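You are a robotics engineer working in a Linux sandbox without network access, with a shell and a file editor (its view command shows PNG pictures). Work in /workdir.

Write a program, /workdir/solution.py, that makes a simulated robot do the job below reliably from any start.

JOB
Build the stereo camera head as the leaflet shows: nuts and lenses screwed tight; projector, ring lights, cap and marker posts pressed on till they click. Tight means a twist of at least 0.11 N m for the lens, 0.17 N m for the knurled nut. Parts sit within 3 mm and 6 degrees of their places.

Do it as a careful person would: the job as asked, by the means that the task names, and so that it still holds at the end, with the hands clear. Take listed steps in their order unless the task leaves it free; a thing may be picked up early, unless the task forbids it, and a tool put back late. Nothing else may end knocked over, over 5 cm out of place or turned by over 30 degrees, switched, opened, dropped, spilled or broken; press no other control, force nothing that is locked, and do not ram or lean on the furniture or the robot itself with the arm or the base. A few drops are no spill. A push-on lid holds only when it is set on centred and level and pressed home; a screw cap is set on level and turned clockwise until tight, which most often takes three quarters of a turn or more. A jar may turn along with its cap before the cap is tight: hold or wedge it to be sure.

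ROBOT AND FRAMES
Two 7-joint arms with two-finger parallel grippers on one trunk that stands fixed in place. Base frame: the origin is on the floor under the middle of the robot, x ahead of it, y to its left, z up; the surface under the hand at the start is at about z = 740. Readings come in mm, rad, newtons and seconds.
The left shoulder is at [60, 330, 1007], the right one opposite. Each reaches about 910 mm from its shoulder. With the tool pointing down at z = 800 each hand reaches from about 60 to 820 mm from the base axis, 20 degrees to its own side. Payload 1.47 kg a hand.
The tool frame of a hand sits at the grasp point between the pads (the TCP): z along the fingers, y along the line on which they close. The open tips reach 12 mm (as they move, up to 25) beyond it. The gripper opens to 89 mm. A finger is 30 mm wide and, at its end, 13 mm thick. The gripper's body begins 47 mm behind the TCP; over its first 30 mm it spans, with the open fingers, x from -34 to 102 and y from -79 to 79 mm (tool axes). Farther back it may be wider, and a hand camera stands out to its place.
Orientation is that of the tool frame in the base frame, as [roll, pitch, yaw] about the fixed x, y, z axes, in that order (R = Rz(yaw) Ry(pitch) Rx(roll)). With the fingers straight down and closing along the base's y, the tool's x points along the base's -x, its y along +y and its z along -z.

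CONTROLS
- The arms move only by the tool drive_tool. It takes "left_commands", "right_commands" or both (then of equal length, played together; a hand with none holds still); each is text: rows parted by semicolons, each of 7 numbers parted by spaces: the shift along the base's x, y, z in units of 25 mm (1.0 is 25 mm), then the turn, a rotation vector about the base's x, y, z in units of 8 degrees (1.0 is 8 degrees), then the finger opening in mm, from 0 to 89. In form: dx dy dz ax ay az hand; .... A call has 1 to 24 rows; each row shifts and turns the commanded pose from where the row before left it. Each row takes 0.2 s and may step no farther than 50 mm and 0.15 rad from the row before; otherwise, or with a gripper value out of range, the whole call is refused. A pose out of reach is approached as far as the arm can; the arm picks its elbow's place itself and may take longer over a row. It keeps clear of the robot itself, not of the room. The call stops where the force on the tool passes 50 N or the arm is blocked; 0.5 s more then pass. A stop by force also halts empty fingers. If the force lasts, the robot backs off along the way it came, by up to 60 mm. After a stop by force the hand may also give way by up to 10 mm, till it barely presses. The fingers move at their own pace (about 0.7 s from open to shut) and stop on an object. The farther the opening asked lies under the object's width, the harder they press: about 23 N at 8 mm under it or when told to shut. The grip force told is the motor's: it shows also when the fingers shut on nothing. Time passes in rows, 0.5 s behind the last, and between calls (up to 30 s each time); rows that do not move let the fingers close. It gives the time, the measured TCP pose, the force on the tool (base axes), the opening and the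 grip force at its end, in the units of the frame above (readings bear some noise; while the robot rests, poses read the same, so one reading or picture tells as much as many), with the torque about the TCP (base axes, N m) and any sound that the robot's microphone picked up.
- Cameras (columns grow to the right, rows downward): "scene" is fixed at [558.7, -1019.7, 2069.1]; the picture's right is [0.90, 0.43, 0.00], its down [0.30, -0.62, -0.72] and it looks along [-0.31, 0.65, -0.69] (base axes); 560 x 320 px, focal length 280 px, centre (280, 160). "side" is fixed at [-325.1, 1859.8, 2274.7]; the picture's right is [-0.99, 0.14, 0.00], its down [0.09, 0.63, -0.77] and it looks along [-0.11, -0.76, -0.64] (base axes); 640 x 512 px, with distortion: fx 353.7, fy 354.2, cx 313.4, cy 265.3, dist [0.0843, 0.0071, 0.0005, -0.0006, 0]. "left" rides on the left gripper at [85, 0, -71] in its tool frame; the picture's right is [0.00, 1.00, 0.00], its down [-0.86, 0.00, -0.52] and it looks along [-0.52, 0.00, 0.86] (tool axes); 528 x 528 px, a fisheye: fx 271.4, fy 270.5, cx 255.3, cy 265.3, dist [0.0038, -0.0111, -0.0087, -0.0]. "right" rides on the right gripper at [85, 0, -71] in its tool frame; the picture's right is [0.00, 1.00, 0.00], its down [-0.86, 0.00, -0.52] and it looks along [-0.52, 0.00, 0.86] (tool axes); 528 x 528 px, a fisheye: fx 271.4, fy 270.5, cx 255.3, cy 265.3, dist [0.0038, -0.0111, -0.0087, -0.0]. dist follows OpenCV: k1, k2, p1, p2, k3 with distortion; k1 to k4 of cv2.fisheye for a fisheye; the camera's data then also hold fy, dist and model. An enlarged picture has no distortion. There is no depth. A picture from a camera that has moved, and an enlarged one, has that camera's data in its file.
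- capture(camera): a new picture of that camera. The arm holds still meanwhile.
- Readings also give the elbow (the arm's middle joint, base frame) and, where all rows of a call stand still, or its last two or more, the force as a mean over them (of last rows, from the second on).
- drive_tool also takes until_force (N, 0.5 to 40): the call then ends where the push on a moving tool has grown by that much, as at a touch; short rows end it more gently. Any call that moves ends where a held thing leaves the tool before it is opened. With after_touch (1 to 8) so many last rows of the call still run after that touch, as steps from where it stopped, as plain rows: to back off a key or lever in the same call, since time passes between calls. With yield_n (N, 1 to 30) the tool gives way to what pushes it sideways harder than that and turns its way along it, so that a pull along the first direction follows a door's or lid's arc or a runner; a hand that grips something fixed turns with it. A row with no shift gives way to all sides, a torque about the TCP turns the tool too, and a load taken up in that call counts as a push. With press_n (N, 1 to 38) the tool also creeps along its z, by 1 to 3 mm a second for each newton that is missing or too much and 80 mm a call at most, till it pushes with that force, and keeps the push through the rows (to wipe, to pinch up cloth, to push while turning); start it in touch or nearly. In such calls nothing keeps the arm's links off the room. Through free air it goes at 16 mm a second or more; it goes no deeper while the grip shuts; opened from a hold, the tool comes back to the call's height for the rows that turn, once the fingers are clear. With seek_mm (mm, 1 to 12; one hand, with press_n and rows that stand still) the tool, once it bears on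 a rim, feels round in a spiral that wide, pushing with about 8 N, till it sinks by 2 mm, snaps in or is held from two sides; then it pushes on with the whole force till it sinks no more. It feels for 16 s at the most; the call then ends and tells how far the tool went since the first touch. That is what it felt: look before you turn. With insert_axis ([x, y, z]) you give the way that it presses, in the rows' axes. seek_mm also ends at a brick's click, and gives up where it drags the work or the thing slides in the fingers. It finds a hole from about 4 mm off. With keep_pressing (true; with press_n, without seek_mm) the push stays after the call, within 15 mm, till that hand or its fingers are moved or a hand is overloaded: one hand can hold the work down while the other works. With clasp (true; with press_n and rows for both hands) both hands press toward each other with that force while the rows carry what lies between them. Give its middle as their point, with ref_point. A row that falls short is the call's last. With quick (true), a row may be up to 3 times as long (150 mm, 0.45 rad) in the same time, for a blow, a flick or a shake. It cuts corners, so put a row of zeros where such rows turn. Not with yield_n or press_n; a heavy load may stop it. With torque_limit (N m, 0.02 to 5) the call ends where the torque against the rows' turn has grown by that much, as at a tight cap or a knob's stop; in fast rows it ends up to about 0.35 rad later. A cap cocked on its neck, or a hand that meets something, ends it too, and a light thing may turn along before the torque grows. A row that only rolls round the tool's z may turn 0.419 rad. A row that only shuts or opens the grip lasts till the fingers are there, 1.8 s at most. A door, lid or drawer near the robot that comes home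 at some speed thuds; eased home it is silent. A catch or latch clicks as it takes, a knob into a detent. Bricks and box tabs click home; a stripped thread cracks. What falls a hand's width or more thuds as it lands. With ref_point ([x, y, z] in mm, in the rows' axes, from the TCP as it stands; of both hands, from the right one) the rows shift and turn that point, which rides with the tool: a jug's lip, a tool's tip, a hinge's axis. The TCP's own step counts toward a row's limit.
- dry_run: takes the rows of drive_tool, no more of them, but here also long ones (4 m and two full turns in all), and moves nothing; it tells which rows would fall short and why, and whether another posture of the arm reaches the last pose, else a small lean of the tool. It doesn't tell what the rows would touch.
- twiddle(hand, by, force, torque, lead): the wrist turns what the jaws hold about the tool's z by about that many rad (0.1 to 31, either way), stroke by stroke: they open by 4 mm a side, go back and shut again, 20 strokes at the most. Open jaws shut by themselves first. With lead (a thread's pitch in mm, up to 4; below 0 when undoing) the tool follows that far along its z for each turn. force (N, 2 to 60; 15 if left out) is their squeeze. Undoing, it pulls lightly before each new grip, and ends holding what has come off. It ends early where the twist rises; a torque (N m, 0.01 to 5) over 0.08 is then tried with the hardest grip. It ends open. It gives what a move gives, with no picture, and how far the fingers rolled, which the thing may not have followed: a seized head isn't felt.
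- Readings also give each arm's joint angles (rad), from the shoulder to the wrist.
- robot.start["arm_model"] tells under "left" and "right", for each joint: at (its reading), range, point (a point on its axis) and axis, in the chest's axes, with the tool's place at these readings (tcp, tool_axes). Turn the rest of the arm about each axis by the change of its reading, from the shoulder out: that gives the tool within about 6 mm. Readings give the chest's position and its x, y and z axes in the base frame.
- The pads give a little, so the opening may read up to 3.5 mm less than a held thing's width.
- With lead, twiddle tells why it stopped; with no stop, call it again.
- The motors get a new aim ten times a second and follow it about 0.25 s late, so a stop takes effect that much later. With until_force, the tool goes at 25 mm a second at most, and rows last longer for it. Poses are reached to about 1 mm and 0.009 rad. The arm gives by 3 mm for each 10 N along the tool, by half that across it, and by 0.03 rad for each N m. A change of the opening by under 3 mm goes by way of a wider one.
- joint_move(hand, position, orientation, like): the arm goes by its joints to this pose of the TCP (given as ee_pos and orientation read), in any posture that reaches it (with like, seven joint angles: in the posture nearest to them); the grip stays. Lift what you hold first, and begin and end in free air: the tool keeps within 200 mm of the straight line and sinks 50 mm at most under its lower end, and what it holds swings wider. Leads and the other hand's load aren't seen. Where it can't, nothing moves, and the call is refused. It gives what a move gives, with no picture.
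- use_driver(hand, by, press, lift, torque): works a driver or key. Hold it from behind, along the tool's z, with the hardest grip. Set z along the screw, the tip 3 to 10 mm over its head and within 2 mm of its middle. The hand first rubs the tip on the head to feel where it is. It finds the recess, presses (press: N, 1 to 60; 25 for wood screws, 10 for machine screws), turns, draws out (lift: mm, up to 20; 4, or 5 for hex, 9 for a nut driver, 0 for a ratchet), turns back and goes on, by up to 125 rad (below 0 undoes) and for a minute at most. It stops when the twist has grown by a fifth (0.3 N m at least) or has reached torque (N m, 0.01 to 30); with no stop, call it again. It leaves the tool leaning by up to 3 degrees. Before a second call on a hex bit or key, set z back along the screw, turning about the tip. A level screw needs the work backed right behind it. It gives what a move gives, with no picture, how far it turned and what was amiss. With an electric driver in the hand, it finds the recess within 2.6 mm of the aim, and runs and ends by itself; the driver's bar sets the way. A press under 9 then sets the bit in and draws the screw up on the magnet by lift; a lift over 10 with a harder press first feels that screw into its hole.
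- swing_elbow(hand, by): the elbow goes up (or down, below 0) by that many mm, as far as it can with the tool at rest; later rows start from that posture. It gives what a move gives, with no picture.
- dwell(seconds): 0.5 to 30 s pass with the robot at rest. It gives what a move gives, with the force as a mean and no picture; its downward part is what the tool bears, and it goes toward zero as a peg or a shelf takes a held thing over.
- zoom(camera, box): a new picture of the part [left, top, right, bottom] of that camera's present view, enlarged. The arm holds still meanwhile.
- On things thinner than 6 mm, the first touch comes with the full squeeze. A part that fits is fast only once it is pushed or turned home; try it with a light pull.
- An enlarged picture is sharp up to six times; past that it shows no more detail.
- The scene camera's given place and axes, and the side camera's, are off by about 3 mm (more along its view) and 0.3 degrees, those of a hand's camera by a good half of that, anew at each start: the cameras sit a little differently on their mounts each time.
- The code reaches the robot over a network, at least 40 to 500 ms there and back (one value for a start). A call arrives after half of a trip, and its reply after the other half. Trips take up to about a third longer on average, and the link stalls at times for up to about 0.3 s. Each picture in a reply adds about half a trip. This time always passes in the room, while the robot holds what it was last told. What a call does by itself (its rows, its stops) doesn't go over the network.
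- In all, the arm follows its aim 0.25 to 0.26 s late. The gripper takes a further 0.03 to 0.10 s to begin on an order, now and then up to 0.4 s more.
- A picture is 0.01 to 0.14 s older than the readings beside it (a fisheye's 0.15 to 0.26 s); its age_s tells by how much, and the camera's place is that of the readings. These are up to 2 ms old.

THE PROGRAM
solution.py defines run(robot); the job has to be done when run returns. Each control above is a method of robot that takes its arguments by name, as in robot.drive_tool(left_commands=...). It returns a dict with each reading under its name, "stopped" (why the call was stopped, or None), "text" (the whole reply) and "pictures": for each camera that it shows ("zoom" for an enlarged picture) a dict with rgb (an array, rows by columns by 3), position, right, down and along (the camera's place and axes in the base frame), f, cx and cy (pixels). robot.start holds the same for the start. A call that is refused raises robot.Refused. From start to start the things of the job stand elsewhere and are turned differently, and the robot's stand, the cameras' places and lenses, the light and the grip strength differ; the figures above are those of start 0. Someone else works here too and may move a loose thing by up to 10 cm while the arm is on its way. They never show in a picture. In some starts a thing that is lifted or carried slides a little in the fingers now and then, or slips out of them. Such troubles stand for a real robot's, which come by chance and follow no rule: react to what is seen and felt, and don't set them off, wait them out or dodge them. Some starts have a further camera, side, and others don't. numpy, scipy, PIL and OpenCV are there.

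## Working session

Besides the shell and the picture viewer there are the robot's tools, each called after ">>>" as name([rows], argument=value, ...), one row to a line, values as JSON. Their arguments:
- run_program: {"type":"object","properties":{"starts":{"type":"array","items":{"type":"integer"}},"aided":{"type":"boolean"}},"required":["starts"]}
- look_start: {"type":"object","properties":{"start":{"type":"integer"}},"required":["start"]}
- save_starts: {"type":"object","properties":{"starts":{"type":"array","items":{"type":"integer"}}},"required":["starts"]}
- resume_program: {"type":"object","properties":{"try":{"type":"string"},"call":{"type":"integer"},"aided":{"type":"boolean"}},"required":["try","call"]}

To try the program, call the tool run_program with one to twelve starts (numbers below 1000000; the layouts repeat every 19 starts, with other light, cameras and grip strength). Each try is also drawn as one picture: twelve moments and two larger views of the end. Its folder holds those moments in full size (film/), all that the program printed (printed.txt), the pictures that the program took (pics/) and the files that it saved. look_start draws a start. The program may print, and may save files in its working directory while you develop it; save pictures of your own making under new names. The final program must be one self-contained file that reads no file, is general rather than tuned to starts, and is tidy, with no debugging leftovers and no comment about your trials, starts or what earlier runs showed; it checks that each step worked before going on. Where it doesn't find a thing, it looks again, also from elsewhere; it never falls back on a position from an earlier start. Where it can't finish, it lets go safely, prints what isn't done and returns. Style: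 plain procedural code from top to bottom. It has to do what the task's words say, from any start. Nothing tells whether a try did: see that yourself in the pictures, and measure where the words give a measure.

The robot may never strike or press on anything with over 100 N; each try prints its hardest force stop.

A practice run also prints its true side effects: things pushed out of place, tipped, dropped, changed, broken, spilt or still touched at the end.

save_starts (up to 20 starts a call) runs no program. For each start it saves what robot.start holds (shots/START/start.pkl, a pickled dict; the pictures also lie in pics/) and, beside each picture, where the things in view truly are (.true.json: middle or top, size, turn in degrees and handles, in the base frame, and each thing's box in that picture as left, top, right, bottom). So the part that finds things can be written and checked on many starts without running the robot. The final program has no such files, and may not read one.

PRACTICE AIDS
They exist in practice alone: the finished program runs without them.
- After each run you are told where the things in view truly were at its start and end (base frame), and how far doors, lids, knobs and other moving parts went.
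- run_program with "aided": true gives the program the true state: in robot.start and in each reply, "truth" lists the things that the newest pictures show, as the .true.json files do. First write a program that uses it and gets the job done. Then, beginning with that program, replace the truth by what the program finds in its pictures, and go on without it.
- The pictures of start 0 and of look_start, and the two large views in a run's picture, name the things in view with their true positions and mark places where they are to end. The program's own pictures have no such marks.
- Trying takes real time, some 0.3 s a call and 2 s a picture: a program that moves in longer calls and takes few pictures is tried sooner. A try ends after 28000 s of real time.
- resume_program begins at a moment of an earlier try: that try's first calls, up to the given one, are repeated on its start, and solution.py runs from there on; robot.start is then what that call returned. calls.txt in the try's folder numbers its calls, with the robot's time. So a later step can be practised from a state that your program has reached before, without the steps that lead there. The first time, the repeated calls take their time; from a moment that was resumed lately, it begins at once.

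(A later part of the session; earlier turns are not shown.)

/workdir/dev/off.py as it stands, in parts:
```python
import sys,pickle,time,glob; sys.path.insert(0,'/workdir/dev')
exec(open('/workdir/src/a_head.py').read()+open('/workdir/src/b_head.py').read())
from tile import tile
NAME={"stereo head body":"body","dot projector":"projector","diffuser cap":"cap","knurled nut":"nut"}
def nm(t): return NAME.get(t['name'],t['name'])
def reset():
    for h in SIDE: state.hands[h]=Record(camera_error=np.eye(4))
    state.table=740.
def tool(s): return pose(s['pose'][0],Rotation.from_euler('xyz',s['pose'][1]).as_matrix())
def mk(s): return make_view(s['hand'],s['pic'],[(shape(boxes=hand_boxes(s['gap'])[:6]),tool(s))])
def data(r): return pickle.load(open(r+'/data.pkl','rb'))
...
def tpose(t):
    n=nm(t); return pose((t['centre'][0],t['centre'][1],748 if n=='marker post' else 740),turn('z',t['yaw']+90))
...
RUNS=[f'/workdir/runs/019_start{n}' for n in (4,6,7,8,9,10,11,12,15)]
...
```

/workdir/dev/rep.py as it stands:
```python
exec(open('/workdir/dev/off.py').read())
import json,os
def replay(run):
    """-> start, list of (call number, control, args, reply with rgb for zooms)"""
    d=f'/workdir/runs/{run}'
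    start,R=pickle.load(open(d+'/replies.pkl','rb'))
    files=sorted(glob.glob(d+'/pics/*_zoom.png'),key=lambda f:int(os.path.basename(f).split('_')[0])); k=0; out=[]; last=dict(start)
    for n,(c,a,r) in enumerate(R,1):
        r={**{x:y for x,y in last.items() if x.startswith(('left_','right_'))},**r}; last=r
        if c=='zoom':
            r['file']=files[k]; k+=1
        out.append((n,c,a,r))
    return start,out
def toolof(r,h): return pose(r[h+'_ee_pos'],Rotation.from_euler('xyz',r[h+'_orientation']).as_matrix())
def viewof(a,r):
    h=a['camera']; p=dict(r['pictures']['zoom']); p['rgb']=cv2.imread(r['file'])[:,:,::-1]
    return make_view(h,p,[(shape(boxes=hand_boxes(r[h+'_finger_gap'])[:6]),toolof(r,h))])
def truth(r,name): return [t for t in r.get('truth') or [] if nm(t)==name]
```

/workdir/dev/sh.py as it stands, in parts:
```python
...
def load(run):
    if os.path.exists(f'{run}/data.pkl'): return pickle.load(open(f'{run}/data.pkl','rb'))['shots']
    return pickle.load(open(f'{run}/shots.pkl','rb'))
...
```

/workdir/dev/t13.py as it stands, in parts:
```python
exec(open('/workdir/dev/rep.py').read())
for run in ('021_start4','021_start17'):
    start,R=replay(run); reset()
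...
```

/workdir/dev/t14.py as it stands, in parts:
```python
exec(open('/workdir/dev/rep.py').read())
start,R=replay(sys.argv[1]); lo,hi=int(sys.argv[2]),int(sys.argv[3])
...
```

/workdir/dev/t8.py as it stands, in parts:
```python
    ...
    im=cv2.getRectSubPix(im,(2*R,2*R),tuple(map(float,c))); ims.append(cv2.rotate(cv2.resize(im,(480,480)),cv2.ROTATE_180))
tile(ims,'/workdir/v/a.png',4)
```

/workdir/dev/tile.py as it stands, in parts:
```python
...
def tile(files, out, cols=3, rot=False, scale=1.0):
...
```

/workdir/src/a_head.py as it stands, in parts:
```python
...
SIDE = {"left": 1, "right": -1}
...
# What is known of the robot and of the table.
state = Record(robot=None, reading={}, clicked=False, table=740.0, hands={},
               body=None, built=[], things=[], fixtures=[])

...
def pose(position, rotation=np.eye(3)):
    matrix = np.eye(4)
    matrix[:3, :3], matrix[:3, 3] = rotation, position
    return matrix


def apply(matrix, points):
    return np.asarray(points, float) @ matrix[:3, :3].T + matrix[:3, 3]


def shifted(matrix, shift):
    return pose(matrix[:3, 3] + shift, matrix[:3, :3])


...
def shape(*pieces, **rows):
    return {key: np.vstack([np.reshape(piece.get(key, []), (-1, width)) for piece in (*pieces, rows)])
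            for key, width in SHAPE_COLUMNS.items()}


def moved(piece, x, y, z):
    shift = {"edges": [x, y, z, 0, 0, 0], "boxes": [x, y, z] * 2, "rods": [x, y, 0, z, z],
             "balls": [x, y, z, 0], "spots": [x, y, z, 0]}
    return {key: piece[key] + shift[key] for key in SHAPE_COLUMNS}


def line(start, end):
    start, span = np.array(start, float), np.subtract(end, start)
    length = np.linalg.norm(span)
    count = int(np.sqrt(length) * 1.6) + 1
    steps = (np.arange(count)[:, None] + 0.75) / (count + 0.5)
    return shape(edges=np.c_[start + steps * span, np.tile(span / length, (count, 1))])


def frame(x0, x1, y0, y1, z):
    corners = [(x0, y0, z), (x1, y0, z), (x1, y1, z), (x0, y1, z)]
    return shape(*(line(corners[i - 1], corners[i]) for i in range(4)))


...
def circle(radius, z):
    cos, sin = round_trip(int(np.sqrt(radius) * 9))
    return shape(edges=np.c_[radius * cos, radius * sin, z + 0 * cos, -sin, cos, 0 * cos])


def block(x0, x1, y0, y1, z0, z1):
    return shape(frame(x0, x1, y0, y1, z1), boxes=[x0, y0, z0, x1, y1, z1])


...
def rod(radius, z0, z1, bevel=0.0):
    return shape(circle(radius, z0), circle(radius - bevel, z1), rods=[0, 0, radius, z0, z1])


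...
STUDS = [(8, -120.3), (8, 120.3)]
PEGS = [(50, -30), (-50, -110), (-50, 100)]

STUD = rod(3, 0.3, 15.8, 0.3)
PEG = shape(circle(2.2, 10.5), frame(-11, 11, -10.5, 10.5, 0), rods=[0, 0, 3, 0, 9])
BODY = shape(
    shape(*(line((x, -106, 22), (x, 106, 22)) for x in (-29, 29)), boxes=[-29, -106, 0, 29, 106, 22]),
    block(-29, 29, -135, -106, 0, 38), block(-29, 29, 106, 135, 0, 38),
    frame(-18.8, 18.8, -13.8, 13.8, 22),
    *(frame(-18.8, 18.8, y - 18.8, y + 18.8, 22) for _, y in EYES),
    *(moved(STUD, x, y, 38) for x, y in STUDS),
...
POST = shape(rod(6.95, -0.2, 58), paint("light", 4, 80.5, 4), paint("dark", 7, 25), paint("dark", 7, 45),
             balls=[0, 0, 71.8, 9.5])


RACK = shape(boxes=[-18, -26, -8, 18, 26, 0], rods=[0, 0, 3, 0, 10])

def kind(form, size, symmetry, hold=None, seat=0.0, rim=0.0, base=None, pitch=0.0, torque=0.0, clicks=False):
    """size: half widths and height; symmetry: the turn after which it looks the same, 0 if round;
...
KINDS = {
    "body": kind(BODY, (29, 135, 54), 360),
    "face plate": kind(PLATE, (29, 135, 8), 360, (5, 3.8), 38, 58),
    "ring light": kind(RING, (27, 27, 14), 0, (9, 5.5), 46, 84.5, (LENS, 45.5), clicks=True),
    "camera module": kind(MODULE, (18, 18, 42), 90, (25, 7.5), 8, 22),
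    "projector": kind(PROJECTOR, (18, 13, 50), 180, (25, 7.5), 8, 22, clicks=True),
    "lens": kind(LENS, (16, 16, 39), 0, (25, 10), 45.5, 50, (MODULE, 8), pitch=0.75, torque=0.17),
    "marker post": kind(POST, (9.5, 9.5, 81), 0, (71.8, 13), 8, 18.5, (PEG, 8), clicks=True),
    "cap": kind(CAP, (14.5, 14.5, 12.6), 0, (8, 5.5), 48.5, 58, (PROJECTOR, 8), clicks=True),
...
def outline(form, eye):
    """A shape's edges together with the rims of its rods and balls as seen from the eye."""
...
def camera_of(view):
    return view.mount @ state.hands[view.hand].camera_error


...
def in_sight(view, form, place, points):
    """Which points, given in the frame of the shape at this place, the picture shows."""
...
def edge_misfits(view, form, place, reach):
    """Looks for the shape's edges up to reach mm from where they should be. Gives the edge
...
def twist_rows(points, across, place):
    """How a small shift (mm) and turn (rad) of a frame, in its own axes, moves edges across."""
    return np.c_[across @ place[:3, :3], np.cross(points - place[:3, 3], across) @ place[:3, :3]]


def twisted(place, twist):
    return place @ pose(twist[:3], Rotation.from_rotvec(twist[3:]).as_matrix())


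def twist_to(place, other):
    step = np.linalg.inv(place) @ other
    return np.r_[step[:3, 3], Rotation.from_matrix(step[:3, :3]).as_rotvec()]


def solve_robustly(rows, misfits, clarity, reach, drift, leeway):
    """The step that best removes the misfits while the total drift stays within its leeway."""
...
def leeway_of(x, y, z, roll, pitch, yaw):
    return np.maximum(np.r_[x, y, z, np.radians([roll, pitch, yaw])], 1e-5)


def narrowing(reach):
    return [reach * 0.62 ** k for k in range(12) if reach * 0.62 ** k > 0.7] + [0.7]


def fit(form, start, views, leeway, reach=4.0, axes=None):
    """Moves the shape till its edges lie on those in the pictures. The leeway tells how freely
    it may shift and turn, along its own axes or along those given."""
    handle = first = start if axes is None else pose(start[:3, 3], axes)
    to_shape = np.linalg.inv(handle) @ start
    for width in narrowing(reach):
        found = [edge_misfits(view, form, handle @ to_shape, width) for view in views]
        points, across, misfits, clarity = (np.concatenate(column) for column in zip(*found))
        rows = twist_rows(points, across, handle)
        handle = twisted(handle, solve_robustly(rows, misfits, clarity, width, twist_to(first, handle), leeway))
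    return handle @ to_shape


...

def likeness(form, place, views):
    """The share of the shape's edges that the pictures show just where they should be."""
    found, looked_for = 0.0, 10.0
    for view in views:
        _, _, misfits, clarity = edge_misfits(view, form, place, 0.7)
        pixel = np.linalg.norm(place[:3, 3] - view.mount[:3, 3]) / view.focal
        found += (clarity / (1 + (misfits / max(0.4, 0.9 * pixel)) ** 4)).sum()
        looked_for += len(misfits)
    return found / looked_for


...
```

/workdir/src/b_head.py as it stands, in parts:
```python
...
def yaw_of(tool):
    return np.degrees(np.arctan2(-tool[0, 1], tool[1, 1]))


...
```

```bash
cd /workdir && cat runs/022_start0/printed.txt | head -32; python3 - <<'EOF'
import pickle,numpy as np
s,R=pickle.load(open('/workdir/runs/021_start17/replies.pkl','rb'))
for h in ('left','right'):
    m=s['arm_model'][h]
    print(h,[j['range'] for j in (m['joints'] if isinstance(m,dict) else m)])
for n,(c,a,r) in enumerate(R,1):
    if 'left_commands' in a and n<192 and len(a['left_commands'].split(';'))>7: print(n,r['left_ee_pos'],np.round(np.degrees(r['left_orientation'])),r['left_joint angles'],r['left_elbow'])
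print(R[187][2]['text'][:400])
EOF
```

```text
yaw 40 lean 0 z 820
  x 380 first bad y None None bearing None spare None
  x 440 first bad y None None bearing None spare None
  x 500 first bad y None None bearing None spare None
  x 560 first bad y -200 the arm is stretched bearing -47 spare -10
  x 620 first bad y -140 the arm is stretched bearing -40 spare -13
  x 680 first bad y -60 the arm is stretched bearing -32 spare -14
  x 740 first bad y 60 the arm is stretched bearing -22 spare -13
yaw 90 lean 0 z 820
  x 380 first bad y None None bearing None spare None
  x 440 first bad y None None bearing None spare None
  x 500 first bad y None None bearing None spare None
  x 560 first bad y -200 the arm is stretched bearing -47 spare -10
  x 620 first bad y -140 the arm is stretched bearing -40 spare -13
  x 680 first bad y -60 the arm is stretched bearing -32 spare -14
  x 740 first bad y 60 the arm is stretched bearing -22 spare -13
yaw 150 lean 0 z 820
  x 380 first bad y None None bearing None spare None
  x 440 first bad y None None bearing None spare None
  x 500 first bad y None None bearing None spare None
  x 560 first bad y -200 the arm is stretched bearing -47 spare -10
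  x 620 first bad y -140 the arm is stretched bearing -40 spare -13
  x 680 first bad y -60 the arm is stretched bearing -32 spare -14
  x 740 first bad y 80 the arm is stretched bearing -20 spare -6
yaw 210 lean 0 z 820
  x 380 first bad y None None bearing None spare None
  x 440 first bad y None None bearing None spare None
  x 500 first bad y None None bearing None spare None
  x 560 first bad y -200 the arm is stretched bearing -47 spare -10
  x 620 first bad y -140 the arm is stretched bearing -40 spare -13
  x 680 first bad y -60 the arm is stretched bearing -32 spare -14
  x 740 first bad y 80 the arm is stretched bearing -20 spare -6Traceback (most recent call last):
  File "<stdin>", line 5, in <module>
KeyError: 'joints'
```

```bash
cd /workdir && python3 - <<'EOF'
import pickle,numpy as np
s,R=pickle.load(open('/workdir/runs/021_start17/replies.pkl','rb'))
print(s['arm_model']['left'])
for n,(c,a,r) in enumerate(R,1):
    if 'left_commands' in a and n<192 and len(a['left_commands'].split(';'))>7: print(n,r['left_ee_pos'],round(np.degrees(r['left_orientation'][2])+180),r['left_joint angles'],r['left_elbow'])
print(R[187][2]['text'][:400])
EOF
```

```text
{'at': [-1.09031, -0.37507, 0.83636, 1.9806, 0.28013, 1.42297, 2.80963], 'range': [[-3.05433, 3.05433], [-2.02458, 2.05949], [-3.05433, 3.05433], [-0.05236, 3.15905], [-3.05433, 3.05433], [-1.65806, 3.10669], [-3.05433, 3.05433]], 'point': [[60.0, 330.0, 0.0], [60.0, 330.0, 0.0], [10.4, 234.8, 272.6], [60.1, 245.8, 285.5], [397.7, 339.5, 309.4], [397.7, 339.5, 309.4], [469.7, 364.2, 212.5]], 'axis': [[0.0, 0.0, -1.0], [-0.8868, 0.4622, 0.0], [0.1693, 0.3249, -0.9305], [-0.2751, 0.9222, 0.2719], [-0.9355, -0.322, 0.1455], [-0.3257, 0.9455, -0.0018], [-0.0022, 0.0011, 1.0]], 'slides': [False, False, False, False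, False, False, False], 'tcp': [470.1, 364.0, 62.7], 'tool_axes': [[-1.0, 0.0002, -0.0022], [0.0002, 1.0, -0.0011], [0.0022, -0.0011, -1.0]]}
1 [388.3, 279.9, 1096.3] 177 [-0.304, -0.524, 0.333, 2.126, 0.161, 1.517, -0.068] [-35.3, 283.8, 1288.1]
2 [313.5, 203.0, 1120.4] 10 [0.478, -0.635, -0.009, 2.161, -0.005, 1.614, -2.498] [-57.2, 391.1, 1272.9]
8 [576.2, 204.8, 1118.9] 10 [0.386, 0.218, -0.178, 1.337, 0.038, 1.59, -2.754] [171.8, 294.7, 1283.1]
15 [580.3, 60.2, 898.0] 45 [0.569, 0.449, -0.11, 1.648, 0.056, 1.047, -1.913] [208.3, 242.9, 1247.3]
17 [545.6, 109.8, 959.9] 135 [0.747, 0.225, -0.353, 1.798, 0.084, 1.129, -0.415] [155.3, 265.6, 1283.3]
19 [546.8, 22.2, 920.6] 225 [0.984, 0.44, -0.508, 1.653, 0.239, 1.112, 1.192] [172.3, 207.8, 1255.2]
21 [381.4, 351.0, 1000.1] 70 [0.883, -0.757, -0.733, 2.405, -0.487, 1.377, -1.518] [-23.5, 487.6, 1248.1]
29 [464.9, 303.2, 843.4] 132 [0.974, -0.017, -0.908, 2.445, -0.023, 0.71, -0.749] [111.8, 330.7, 1302.1]
33 [468.3, 298.8, 786.6] 131 [0.897, 0.208, -0.798, 2.463, 0.297, 0.552, -1.007] [149.3, 277.5, 1284.2]
37 [593.2, 40.3, 837.3] 180 [1.047, 0.728, -0.716, 1.576, 0.531, 1.042, 0.183] [199.0, 152.5, 1200.0]
48 [380.8, 351.3, 998.4] 70 [0.934, -0.805, -0.764, 2.412, -0.531, 1.393, -1.47] [-20.6, 500.3, 1236.1]
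72 [761.9, 209.0, 838.1] 187 [0.749, 1.047, -0.929, 1.257, 0.855, 0.983, -0.086] [285.3, 176.0, 1130.6]
74 [332.1, 204.7, 1109.9] 17 [1.365, -0.766, -0.571, 2.135, -0.382, 1.682, -1.958] [51.4, 504.5, 1249.5]
81 [578.1, 204.9, 1119.2] 10 [2.489, -0.475, -1.878, 1.297, -0.452, 1.682, -2.44] [205.5, 379.5, 1259.4]
88 [753.0, 210.3, 848.7] 180 [2.852, -0.897, -2.428, 1.323, -0.731, 0.93, 0.55] [312.1, 368.8, 1157.3]
97 [591.7, 108.2, 839.5] 90 [2.459, -0.993, -1.873, 1.806, -0.857, 0.998, -0.723] [290.8, 449.9, 1151.0]
108 [381.3, 349.7, 1000.7] 70 [1.26, -1.072, -0.892, 2.368, -0.754, 1.609, -1.234] [26.2, 572.2, 1177.0]
159 [316.6, 204.4, 1121.7] 10 [1.716, -0.965, -0.639, 2.101, -0.538, 1.855, -1.822] [122.2, 540.5, 1208.7]
165 [574.7, 205.1, 1117.8] 10 [2.419, -0.731, -1.511, 1.292, -0.759, 1.82, -2.258] [238.9, 419.5, 1227.7]
171 [378.1, 352.2, 1000.5] 70 [1.176, -1.018, -0.866, 2.389, -0.705, 1.555, -1.292] [8.2, 559.9, 1189.4]
179 [541.9, 379.8, 821.9] 135 [1.792, -0.702, -1.866, 2.183, -0.81, 0.827, -0.367] [154.6, 516.0, 1218.6]
188 [595.7, -75.9, 841.4] 90 [3.058, -1.389, -1.616, 1.227, -1.335, 1.478, -0.438] [352.1, 302.9, 1056.4]
clock: 418.8
left_ee_pos: [595.7, -75.9, 841.4]
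left_orientation: [-3.141, -0.122, -1.578]
left_contact_force: [0.2, -0.3, -0.2]
left_torque: [-0.02, 0.0, -0.01]
left_finger_gap: 24.9
left_finger_force: 27.8
left_joint angles: [3.058, -1.389, -1.616, 1.227, -1.335, 1.478, -0.438]
left_elbow: [352.1, 302.9, 1056.4]
left hand out of reach, approached as far as the arm can: row 14 (row 14: joint 1 at
```

```bash
cd /workdir && cat > dev/t16.py <<'EOF'
exec(open('/workdir/dev/rep.py').read())
ims=[]
for run,calls in (('021_start4',(137,181,322,389)),('021_start17',(150,))):
    start,R=replay(run)
    for n in calls:
        _,c,a,r=R[n-1]; print(c,a)
        ims.append(cv2.imread(r['file']))
ims.append(np.zeros_like(ims[0]))
cv2.imwrite('/workdir/v/a.png',np.vstack([np.hstack(ims[:3]),np.hstack(ims[3:6])]))
EOF
python3 dev/t16.py
```

```text
zoom {'camera': 'right', 'box': [189, 233, 323, 366]}
zoom {'camera': 'left', 'box': [188, 228, 324, 364]}
zoom {'camera': 'right', 'box': [183, 229, 324, 371]}
zoom {'camera': 'left', 'box': [145, 170, 356, 381]}
zoom {'camera': 'right', 'box': [182, 235, 317, 370]}
```

View /workdir/v/a.png

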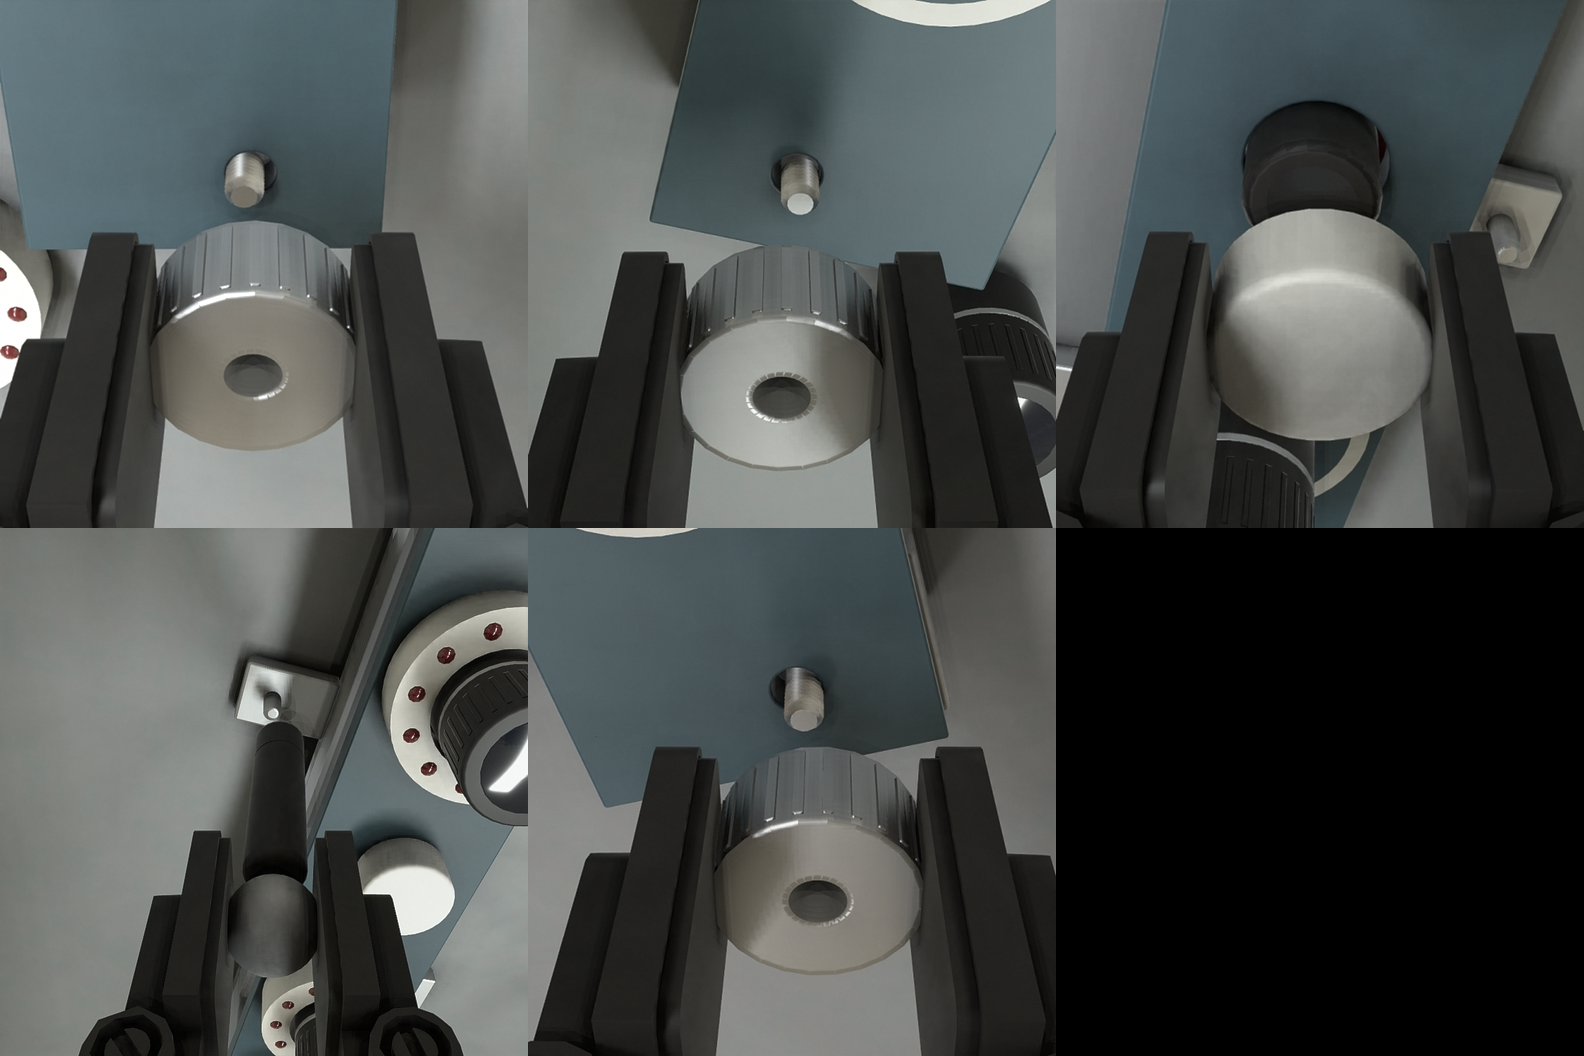

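```bash
cd /workdir && cp src/a_head.py dev/a_v1.py && cp src/b_head.py dev/b_v1.py && python3 - <<'EOF'
p='/workdir/src/a_head.py'; s=open(p).read()
def rep(a,b,n=1):
    global s
    assert s.count(a)>=1,a
    s=s.replace(a,b) if n==0 else s.replace(a,b,n)
rep('''state = Record(robot=None, reading={}, clicked=False, table=740.0, hands={},
               body=None, built=[], things=[], fixtures=[])''',
'''state = Record(robot=None, reading={}, clicked=False, table=740.0, hands={}, worker="left",
               body=None, built=[], things=[], fixtures=[], doubt=0.0)''')
rep('STUD = rod(3, 0.3, 15.8, 0.3)','STUD = shape(rod(3, 0.3, 14.8), circle(1.8, 16))')
rep('''             balls=[0, 0, 71.8, 9.5])


RACK''','''             balls=[0, 0, 71.8, 9.5])
RACK''')
rep('''    "body": kind(BODY, (29, 135, 54), 360),\n''','')
rep('(9, 5.5), 46, 84.5,','(9, 5.5), 47, 84.5,')
a=s.index('def fit(form, start'); b=s.index('def likeness(')
s=s[:a]+'''def fit(form, start, views, leeway, reach, axes=np.eye(3), pivot=(0, 0, 0)):
    """Moves the shape till its edges lie on those in the pictures. The leeway tells how freely
    it may shift along the axes, and turn about them at the pivot."""
    handle = first = pose(apply(start, pivot), axes)
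    to_shape = np.linalg.inv(handle) @ start
    for width in narrowing(reach):
        found = [edge_misfits(view, form, handle @ to_shape, width) for view in views]
        points, across, misfits, clarity = (np.concatenate(column) for column in zip(*found))
        rows = twist_rows(points, across, handle)
        handle = twisted(handle, solve_robustly(rows, misfits, clarity, width, twist_to(first, handle), leeway))
    return handle @ to_shape


def best_fit(form, starts, view, leeway, reach, enough=0.7, **options):
    """Fits from one start after another till the likeness is enough. Gives the best pose and its likeness."""
    best = None, -1.0
    for start in starts:
        place = fit(form, start, [view], leeway, reach, **options)
        best = max(best, (place, likeness(form, place, [view])), key=lambda pair: pair[1])
        if best[1] > enough:
            break
    return best


def nudged(place, step):
    """A pose, and the poses a step aside from it."""
    return [shifted(place, (x, y, 0)) for x, y in product((0, -step, step), repeat=2)]


def fit_cameras(views, start):
    """Finds the body's pose together with the way each hand camera really sits on its mount.
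    The arm's reading for each picture may be a little off as well."""
    sources, columns = [*SIDE, *range(len(views))], []
    for number, view in enumerate(views):
        seen, score = best_fit(BODY, nudged(start, 5), view, leeway_of(10, 10, 10, 1, 1, 2), 6.0)
        points, across, misfits, clarity = edge_misfits(view, BODY, seen, 0.7)
        body_rows, own = twist_rows(points, across, start), -twist_rows(points, across, camera_of(view))
        rows = np.hstack([body_rows, *(own * (source in (view.hand, number)) for source in sources)])
        weights = (score > 0.6) * clarity / (1 + (misfits / 0.25) ** 2)
        columns.append((rows, misfits + body_rows @ twist_to(start, seen), weights))
    leeway = np.r_[leeway_of(10, 10, 0.1, 0.03, 0.03, 5), np.tile(leeway_of(1.7, 1.7, 2.5, 0.17, 0.17, 0.17), 2),
                   np.tile(leeway_of(0.4, 0.4, 0.4, 0.12, 0.12, 0.12), len(views))]
    twists = solve_robustly(*map(np.concatenate, zip(*columns)), np.inf, 0 * leeway, leeway).reshape(-1, 6)
    for arm, twist in zip(state.hands.values(), twists[1:]):
        arm.camera_error = twisted(arm.camera_error, twist)
    return twisted(start, twists[0])


'''+s[b:]
open(p,'w').write(s)
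EOF
cat > dev/t17.py <<'EOF'
exec(open('/workdir/dev/rep.py').read())
KINDS_ALL=dict(KINDS)
def tr2(D):
    T={}
    for t in D['start']['truth']+[t for s in D['shots'][:8] for t in s['truth']]: T[(nm(t),tuple(t['centre']))]=t
    return list(T.values())
def close_err(v,t,T):
    n=nm(t); P=tpose(t); q,sc=best_fit(KINDS[n].shape,nudged(P,3),v,leeway_of(5,5,.05,.1,.1,5),4.)
    return T[:3,:3].T@(P-q)[:3,3],sc
allE=[]
for r in RUNS:
    D=data(r); S=D['shots']; T=tr2(D); reset()
    tb=tpose([t for t in T if nm(t)=='body'][0])
    idx=[i for i,s in enumerate(S) if s['tag']=='calib']
    V=[mk(S[i]) for i in idx]
    use=[0,1,2,4,5,6] if len(sys.argv)<2 else range(len(V))
    b=fit_cameras([V[i] for i in use],shifted(tb,(2,-2,0)))
    E={'left':[],'right':[]}
    for s in S:
        if s['tag'].startswith('close'):
            n=NAME.get(s['tag'][6:],s['tag'][6:]); c=[t for t in s['truth'] if nm(t)==n]
            if not c or n=='marker post': continue
            t=min(c,key=lambda t:np.linalg.norm(np.subtract(t['centre'][:2],s['pose'][0][:2])))
            e,sc=close_err(mk(s),t,tool(s))
            if sc>.6: E[s['hand']].append(e[:2])
    print(r[-7:],[round(yaw_of(tool(S[i]))) for i in idx] if r==RUNS[0] else '','body',(b-tb)[:3,3],*[f"{h} cam {twist_to(np.eye(4),state.hands[h].camera_error)[:3]} E {np.mean(E[h],0)} sd {np.std(E[h],0)}" for h in SIDE if E[h]])
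    allE+= [np.mean(E[h],0) for h in SIDE if len(E[h])>1]
print(np.mean(allE,0),np.std(allE,0))
start,R=replay('021_start17'); reset(); tb=tpose(truth(start,'body')[0])
V=[viewof(R[n-1][2],R[n-1][3]) for n in (16,18,20,23,25,27)]
b=fit_cameras(V,shifted(tb,(-3,1,0))); print((b-tb)[:3,3],[twist_to(np.eye(4),h.camera_error)*[1,1,1,57,57,57] for h in state.hands.values()])
for n,name in ((32,'projector'),(52,'camera module'),(92,'camera module'),(143,'nut'),(183,'nut')):
    _,c,a,r=R[n-1]; T=toolof(r,a['camera']); t=min(truth(r,name),key=lambda t:np.linalg.norm(np.subtract(t['centre'],T[:3,3])))
    print(n,a['camera'],close_err(viewof(a,r),t,T))
EOF
export OMP_NUM_THREADS=1 OPENBLAS_NUM_THREADS=1; time python3 dev/t17.py
```

```text
_start4 [45, 135, -135, 100, -45, -135, 135, -100] body [ 0.29 -0.24  0.  ] left cam [ 1.66 -1.13 -0.72] E [0.87 0.25] sd [0.1  0.58] right cam [ 0.51 -1.51  0.22] E [0.7  0.17] sd [0.22 0.17]
_start6  body [-0.08 -0.04 -0.  ] left cam [ 0.68  0.89 -5.09] E [-0.1  -0.29] sd [0.33 0.32]
_start7  body [-0.15  0.21 -0.  ] left cam [ 0.93 -0.44 -0.07] E [ 0.78 -0.76] sd [0.14 0.14] right cam [-0.95  1.08 -0.76] E [1.26 0.46] sd [0. 0.]
_start8  body [ 0.8  -0.42 -0.  ] left cam [ 0.47 -0.43  2.83] E [0.22 0.28] sd [0.43 1.09] right cam [-0.12  0.02 -3.38] E [ 0.84 -0.07] sd [0.15 0.2 ]
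_start9  body [ 0.04 -0.63 -0.  ] left cam [ 0.79  0.17 -0.21] E [-0.25 -0.51] sd [0.46 0.96] right cam [-0.91 -0.01 -0.78] E [ 0.91 -0.04] sd [0.3  0.27]
start10  body [ 0.62  0.34 -0.01] left cam [ 1.35  2.89 -0.08] E [1.15 0.28] sd [0.13 0.33] right cam [-0.61 -0.2  -2.07] E [ 0.69 -0.24] sd [0.22 0.12]
start11  body [ 0.39  0.53 -0.  ] left cam [ 0.55  0.1  -1.29] E [0.94 0.22] sd [0.36 0.22] right cam [-2.05  0.04 -0.23] E [ 0.42 -0.32] sd [0. 0.]
start12  body [ 0.17  0.31 -0.  ] left cam [ 2.21 -0.04 -2.65] E [1.29 0.55] sd [0.37 0.15] right cam [-0.92 -0.3  -0.27] E [ 1.39 -0.3 ] sd [0.29 0.41]
start15  body [ 0.23 -0.45 -0.01] left cam [ 0.33  1.96 -1.08] E [-0.17  0.49] sd [0.4  0.13] right cam [ 0.42 -0.28 -0.96] E [0.64 0.75] sd [0.43 0.28]
[0.66 0.05] [0.5 0.4]
[ 0.16 -0.14  0.  ] [array([ 0.23,  1.4 ,  0.73, -0.21,  0.02, -0.12]), array([ 0.54, -1.17,  1.96, -0.06, -0.09,  0.09])]
32 left (array([-0.29, -1.26,  0.  ]), np.float64(0.7827958728769463))
52 right (array([ 0.8 , -0.52,  0.01]), np.float64(0.8542114413363022))
92 left (array([ 1.07, -1.75,  0.28]), np.float64(0.8002834510603997))
143 right (array([0.12, 0.72, 0.  ]), np.float64(0.7863733286992525))
183 left (array([-0.08, -1.11, -0.01]), np.float64(0.726234973479262))
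real	0m10.922s
user	0m9.867s
sys	0m0.464s
```

```bash
cd /workdir && cat > dev/t18.py <<'EOF'
exec(open('/workdir/dev/rep.py').read())
# residual of the body's edges by group, over all calibration views
from collections import defaultdict
G=defaultdict(list)
def mkbody(p):
    hx,hy,hy0,z1,z2,tx,ty,tz,px,py,ey=p
    return shape(
    shape(*(line((x, -106, z1), (x, 106, z1)) for x in (-hx, hx)), boxes=[-hx, -106, 0, hx, 106, z1]),
    block(-hx, hx, -hy, -hy0, 0, z2), block(-hx, hx, hy0, hy, 0, z2),
    frame(-px, px, -py, py, z1),
    *(frame(-px, px, y - px, y + px, z1) for y in (-ey,ey)),
    *(moved(STUD, x, y, 38) for x, y in STUDS),
    *(block(*sorted((np.sign(x) * 29, np.sign(x) * tx)), y - ty, y + ty, 0, tz) for x, y in PEGS),
    *(moved(shape(circle(2.2, 10.5), rods=[0, 0, 3, 0, 9]), x, y, 8) for x, y in PEGS))
p0=np.array([29,135,106,22,38,61,10.5,8,18.8,13.8,64.]); p=p0.copy()
items=[]
for r in RUNS:
    D=data(r); S=D['shots']; reset()
    tb=tpose([t for s in S[:8] for t in s['truth'] if nm(t)=='body'][0])
    for s in S:
        if s['tag']=='calib':
            v=mk(s); q,sc=best_fit(BODY,nudged(tb,4),v,leeway_of(10,10,10,1,1,2),6.)
            if sc>.7: items.append([v,q,tb])
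print(len(items))
lee=leeway_of(1.7,1.7,1.7,.25,.25,.25)
for it,reach in enumerate((1.2,1,.8,.7,.7)):
    form=mkbody(p); H=np.diag(np.full(len(p),1/1.0**2)); g=-H@(p-p0); sig=0.2*2; back=[]
    for item in items:
        v,P,tb=item; eye=apply(np.linalg.inv(P),v.mount[:3,3]); e0=outline(form,eye); mask=in_sight(v,form,P,e0[:,:3])
        pts,ac,m,c=edge_misfits(v,form,P,reach); J=[]
        for j in range(len(p)):
            q=p.copy(); q[j]+=1e-5; J.append((((outline(mkbody(q),eye)-e0)[mask,:3]/1e-5)@P[:3,:3].T*ac).sum(1))
        J=np.array(J).T; A=twist_rows(pts,ac,P); w=c/(1+(m/(.25*reach))**2)/sig**2
        S=np.diag(1/lee**2); dr=twist_to(tb,P)
        AA=A.T@(A*w[:,None])+S; AJ=A.T@(J*w[:,None]); ga=A.T@(w*m)-S@dr
        H+=J.T@(J*w[:,None])-AJ.T@np.linalg.solve(AA,AJ); g+=J.T@(w*m)-AJ.T@np.linalg.solve(AA,ga); back.append((AA,AJ,ga))
    d=np.linalg.solve(H,g); p+=d
    for item,(AA,AJ,ga) in zip(items,back): item[1]=twisted(item[1],np.linalg.solve(AA,ga-AJ@d))
    print(p,np.mean([(q-tb)[2,3] for v,q,tb in items]))
print(np.sqrt(np.diag(np.linalg.inv(H))))
EOF
export OMP_NUM_THREADS=1 OPENBLAS_NUM_THREADS=1; time python3 dev/t18.py
```

```text
72
[ 28.98 134.93 105.72  22.07  38.05  60.83  10.62   8.06  18.77  13.8   63.99] -0.6741905056874423
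[ 28.97 134.89 105.64  22.08  38.07  60.79  10.65   8.05  18.76  13.8   63.99] -0.6238831575981183
[ 28.98 134.88 105.61  22.08  38.09  60.77  10.66   8.04  18.76  13.79  63.99] -0.6085704900335571
[ 28.98 134.87 105.6   22.07  38.1   60.77  10.66   8.04  18.76  13.79  64.  ] -0.6037940761164862
[ 28.98 134.86 105.59  22.07  38.1   60.77  10.66   8.03  18.76  13.78  64.  ] -0.5994812480145271
[0.01 0.03 0.03 0.05 0.05 0.01 0.01 0.03 0.01 0.01 0.02]
real	0m45.002s
user	0m44.346s
sys	0m0.440s
```

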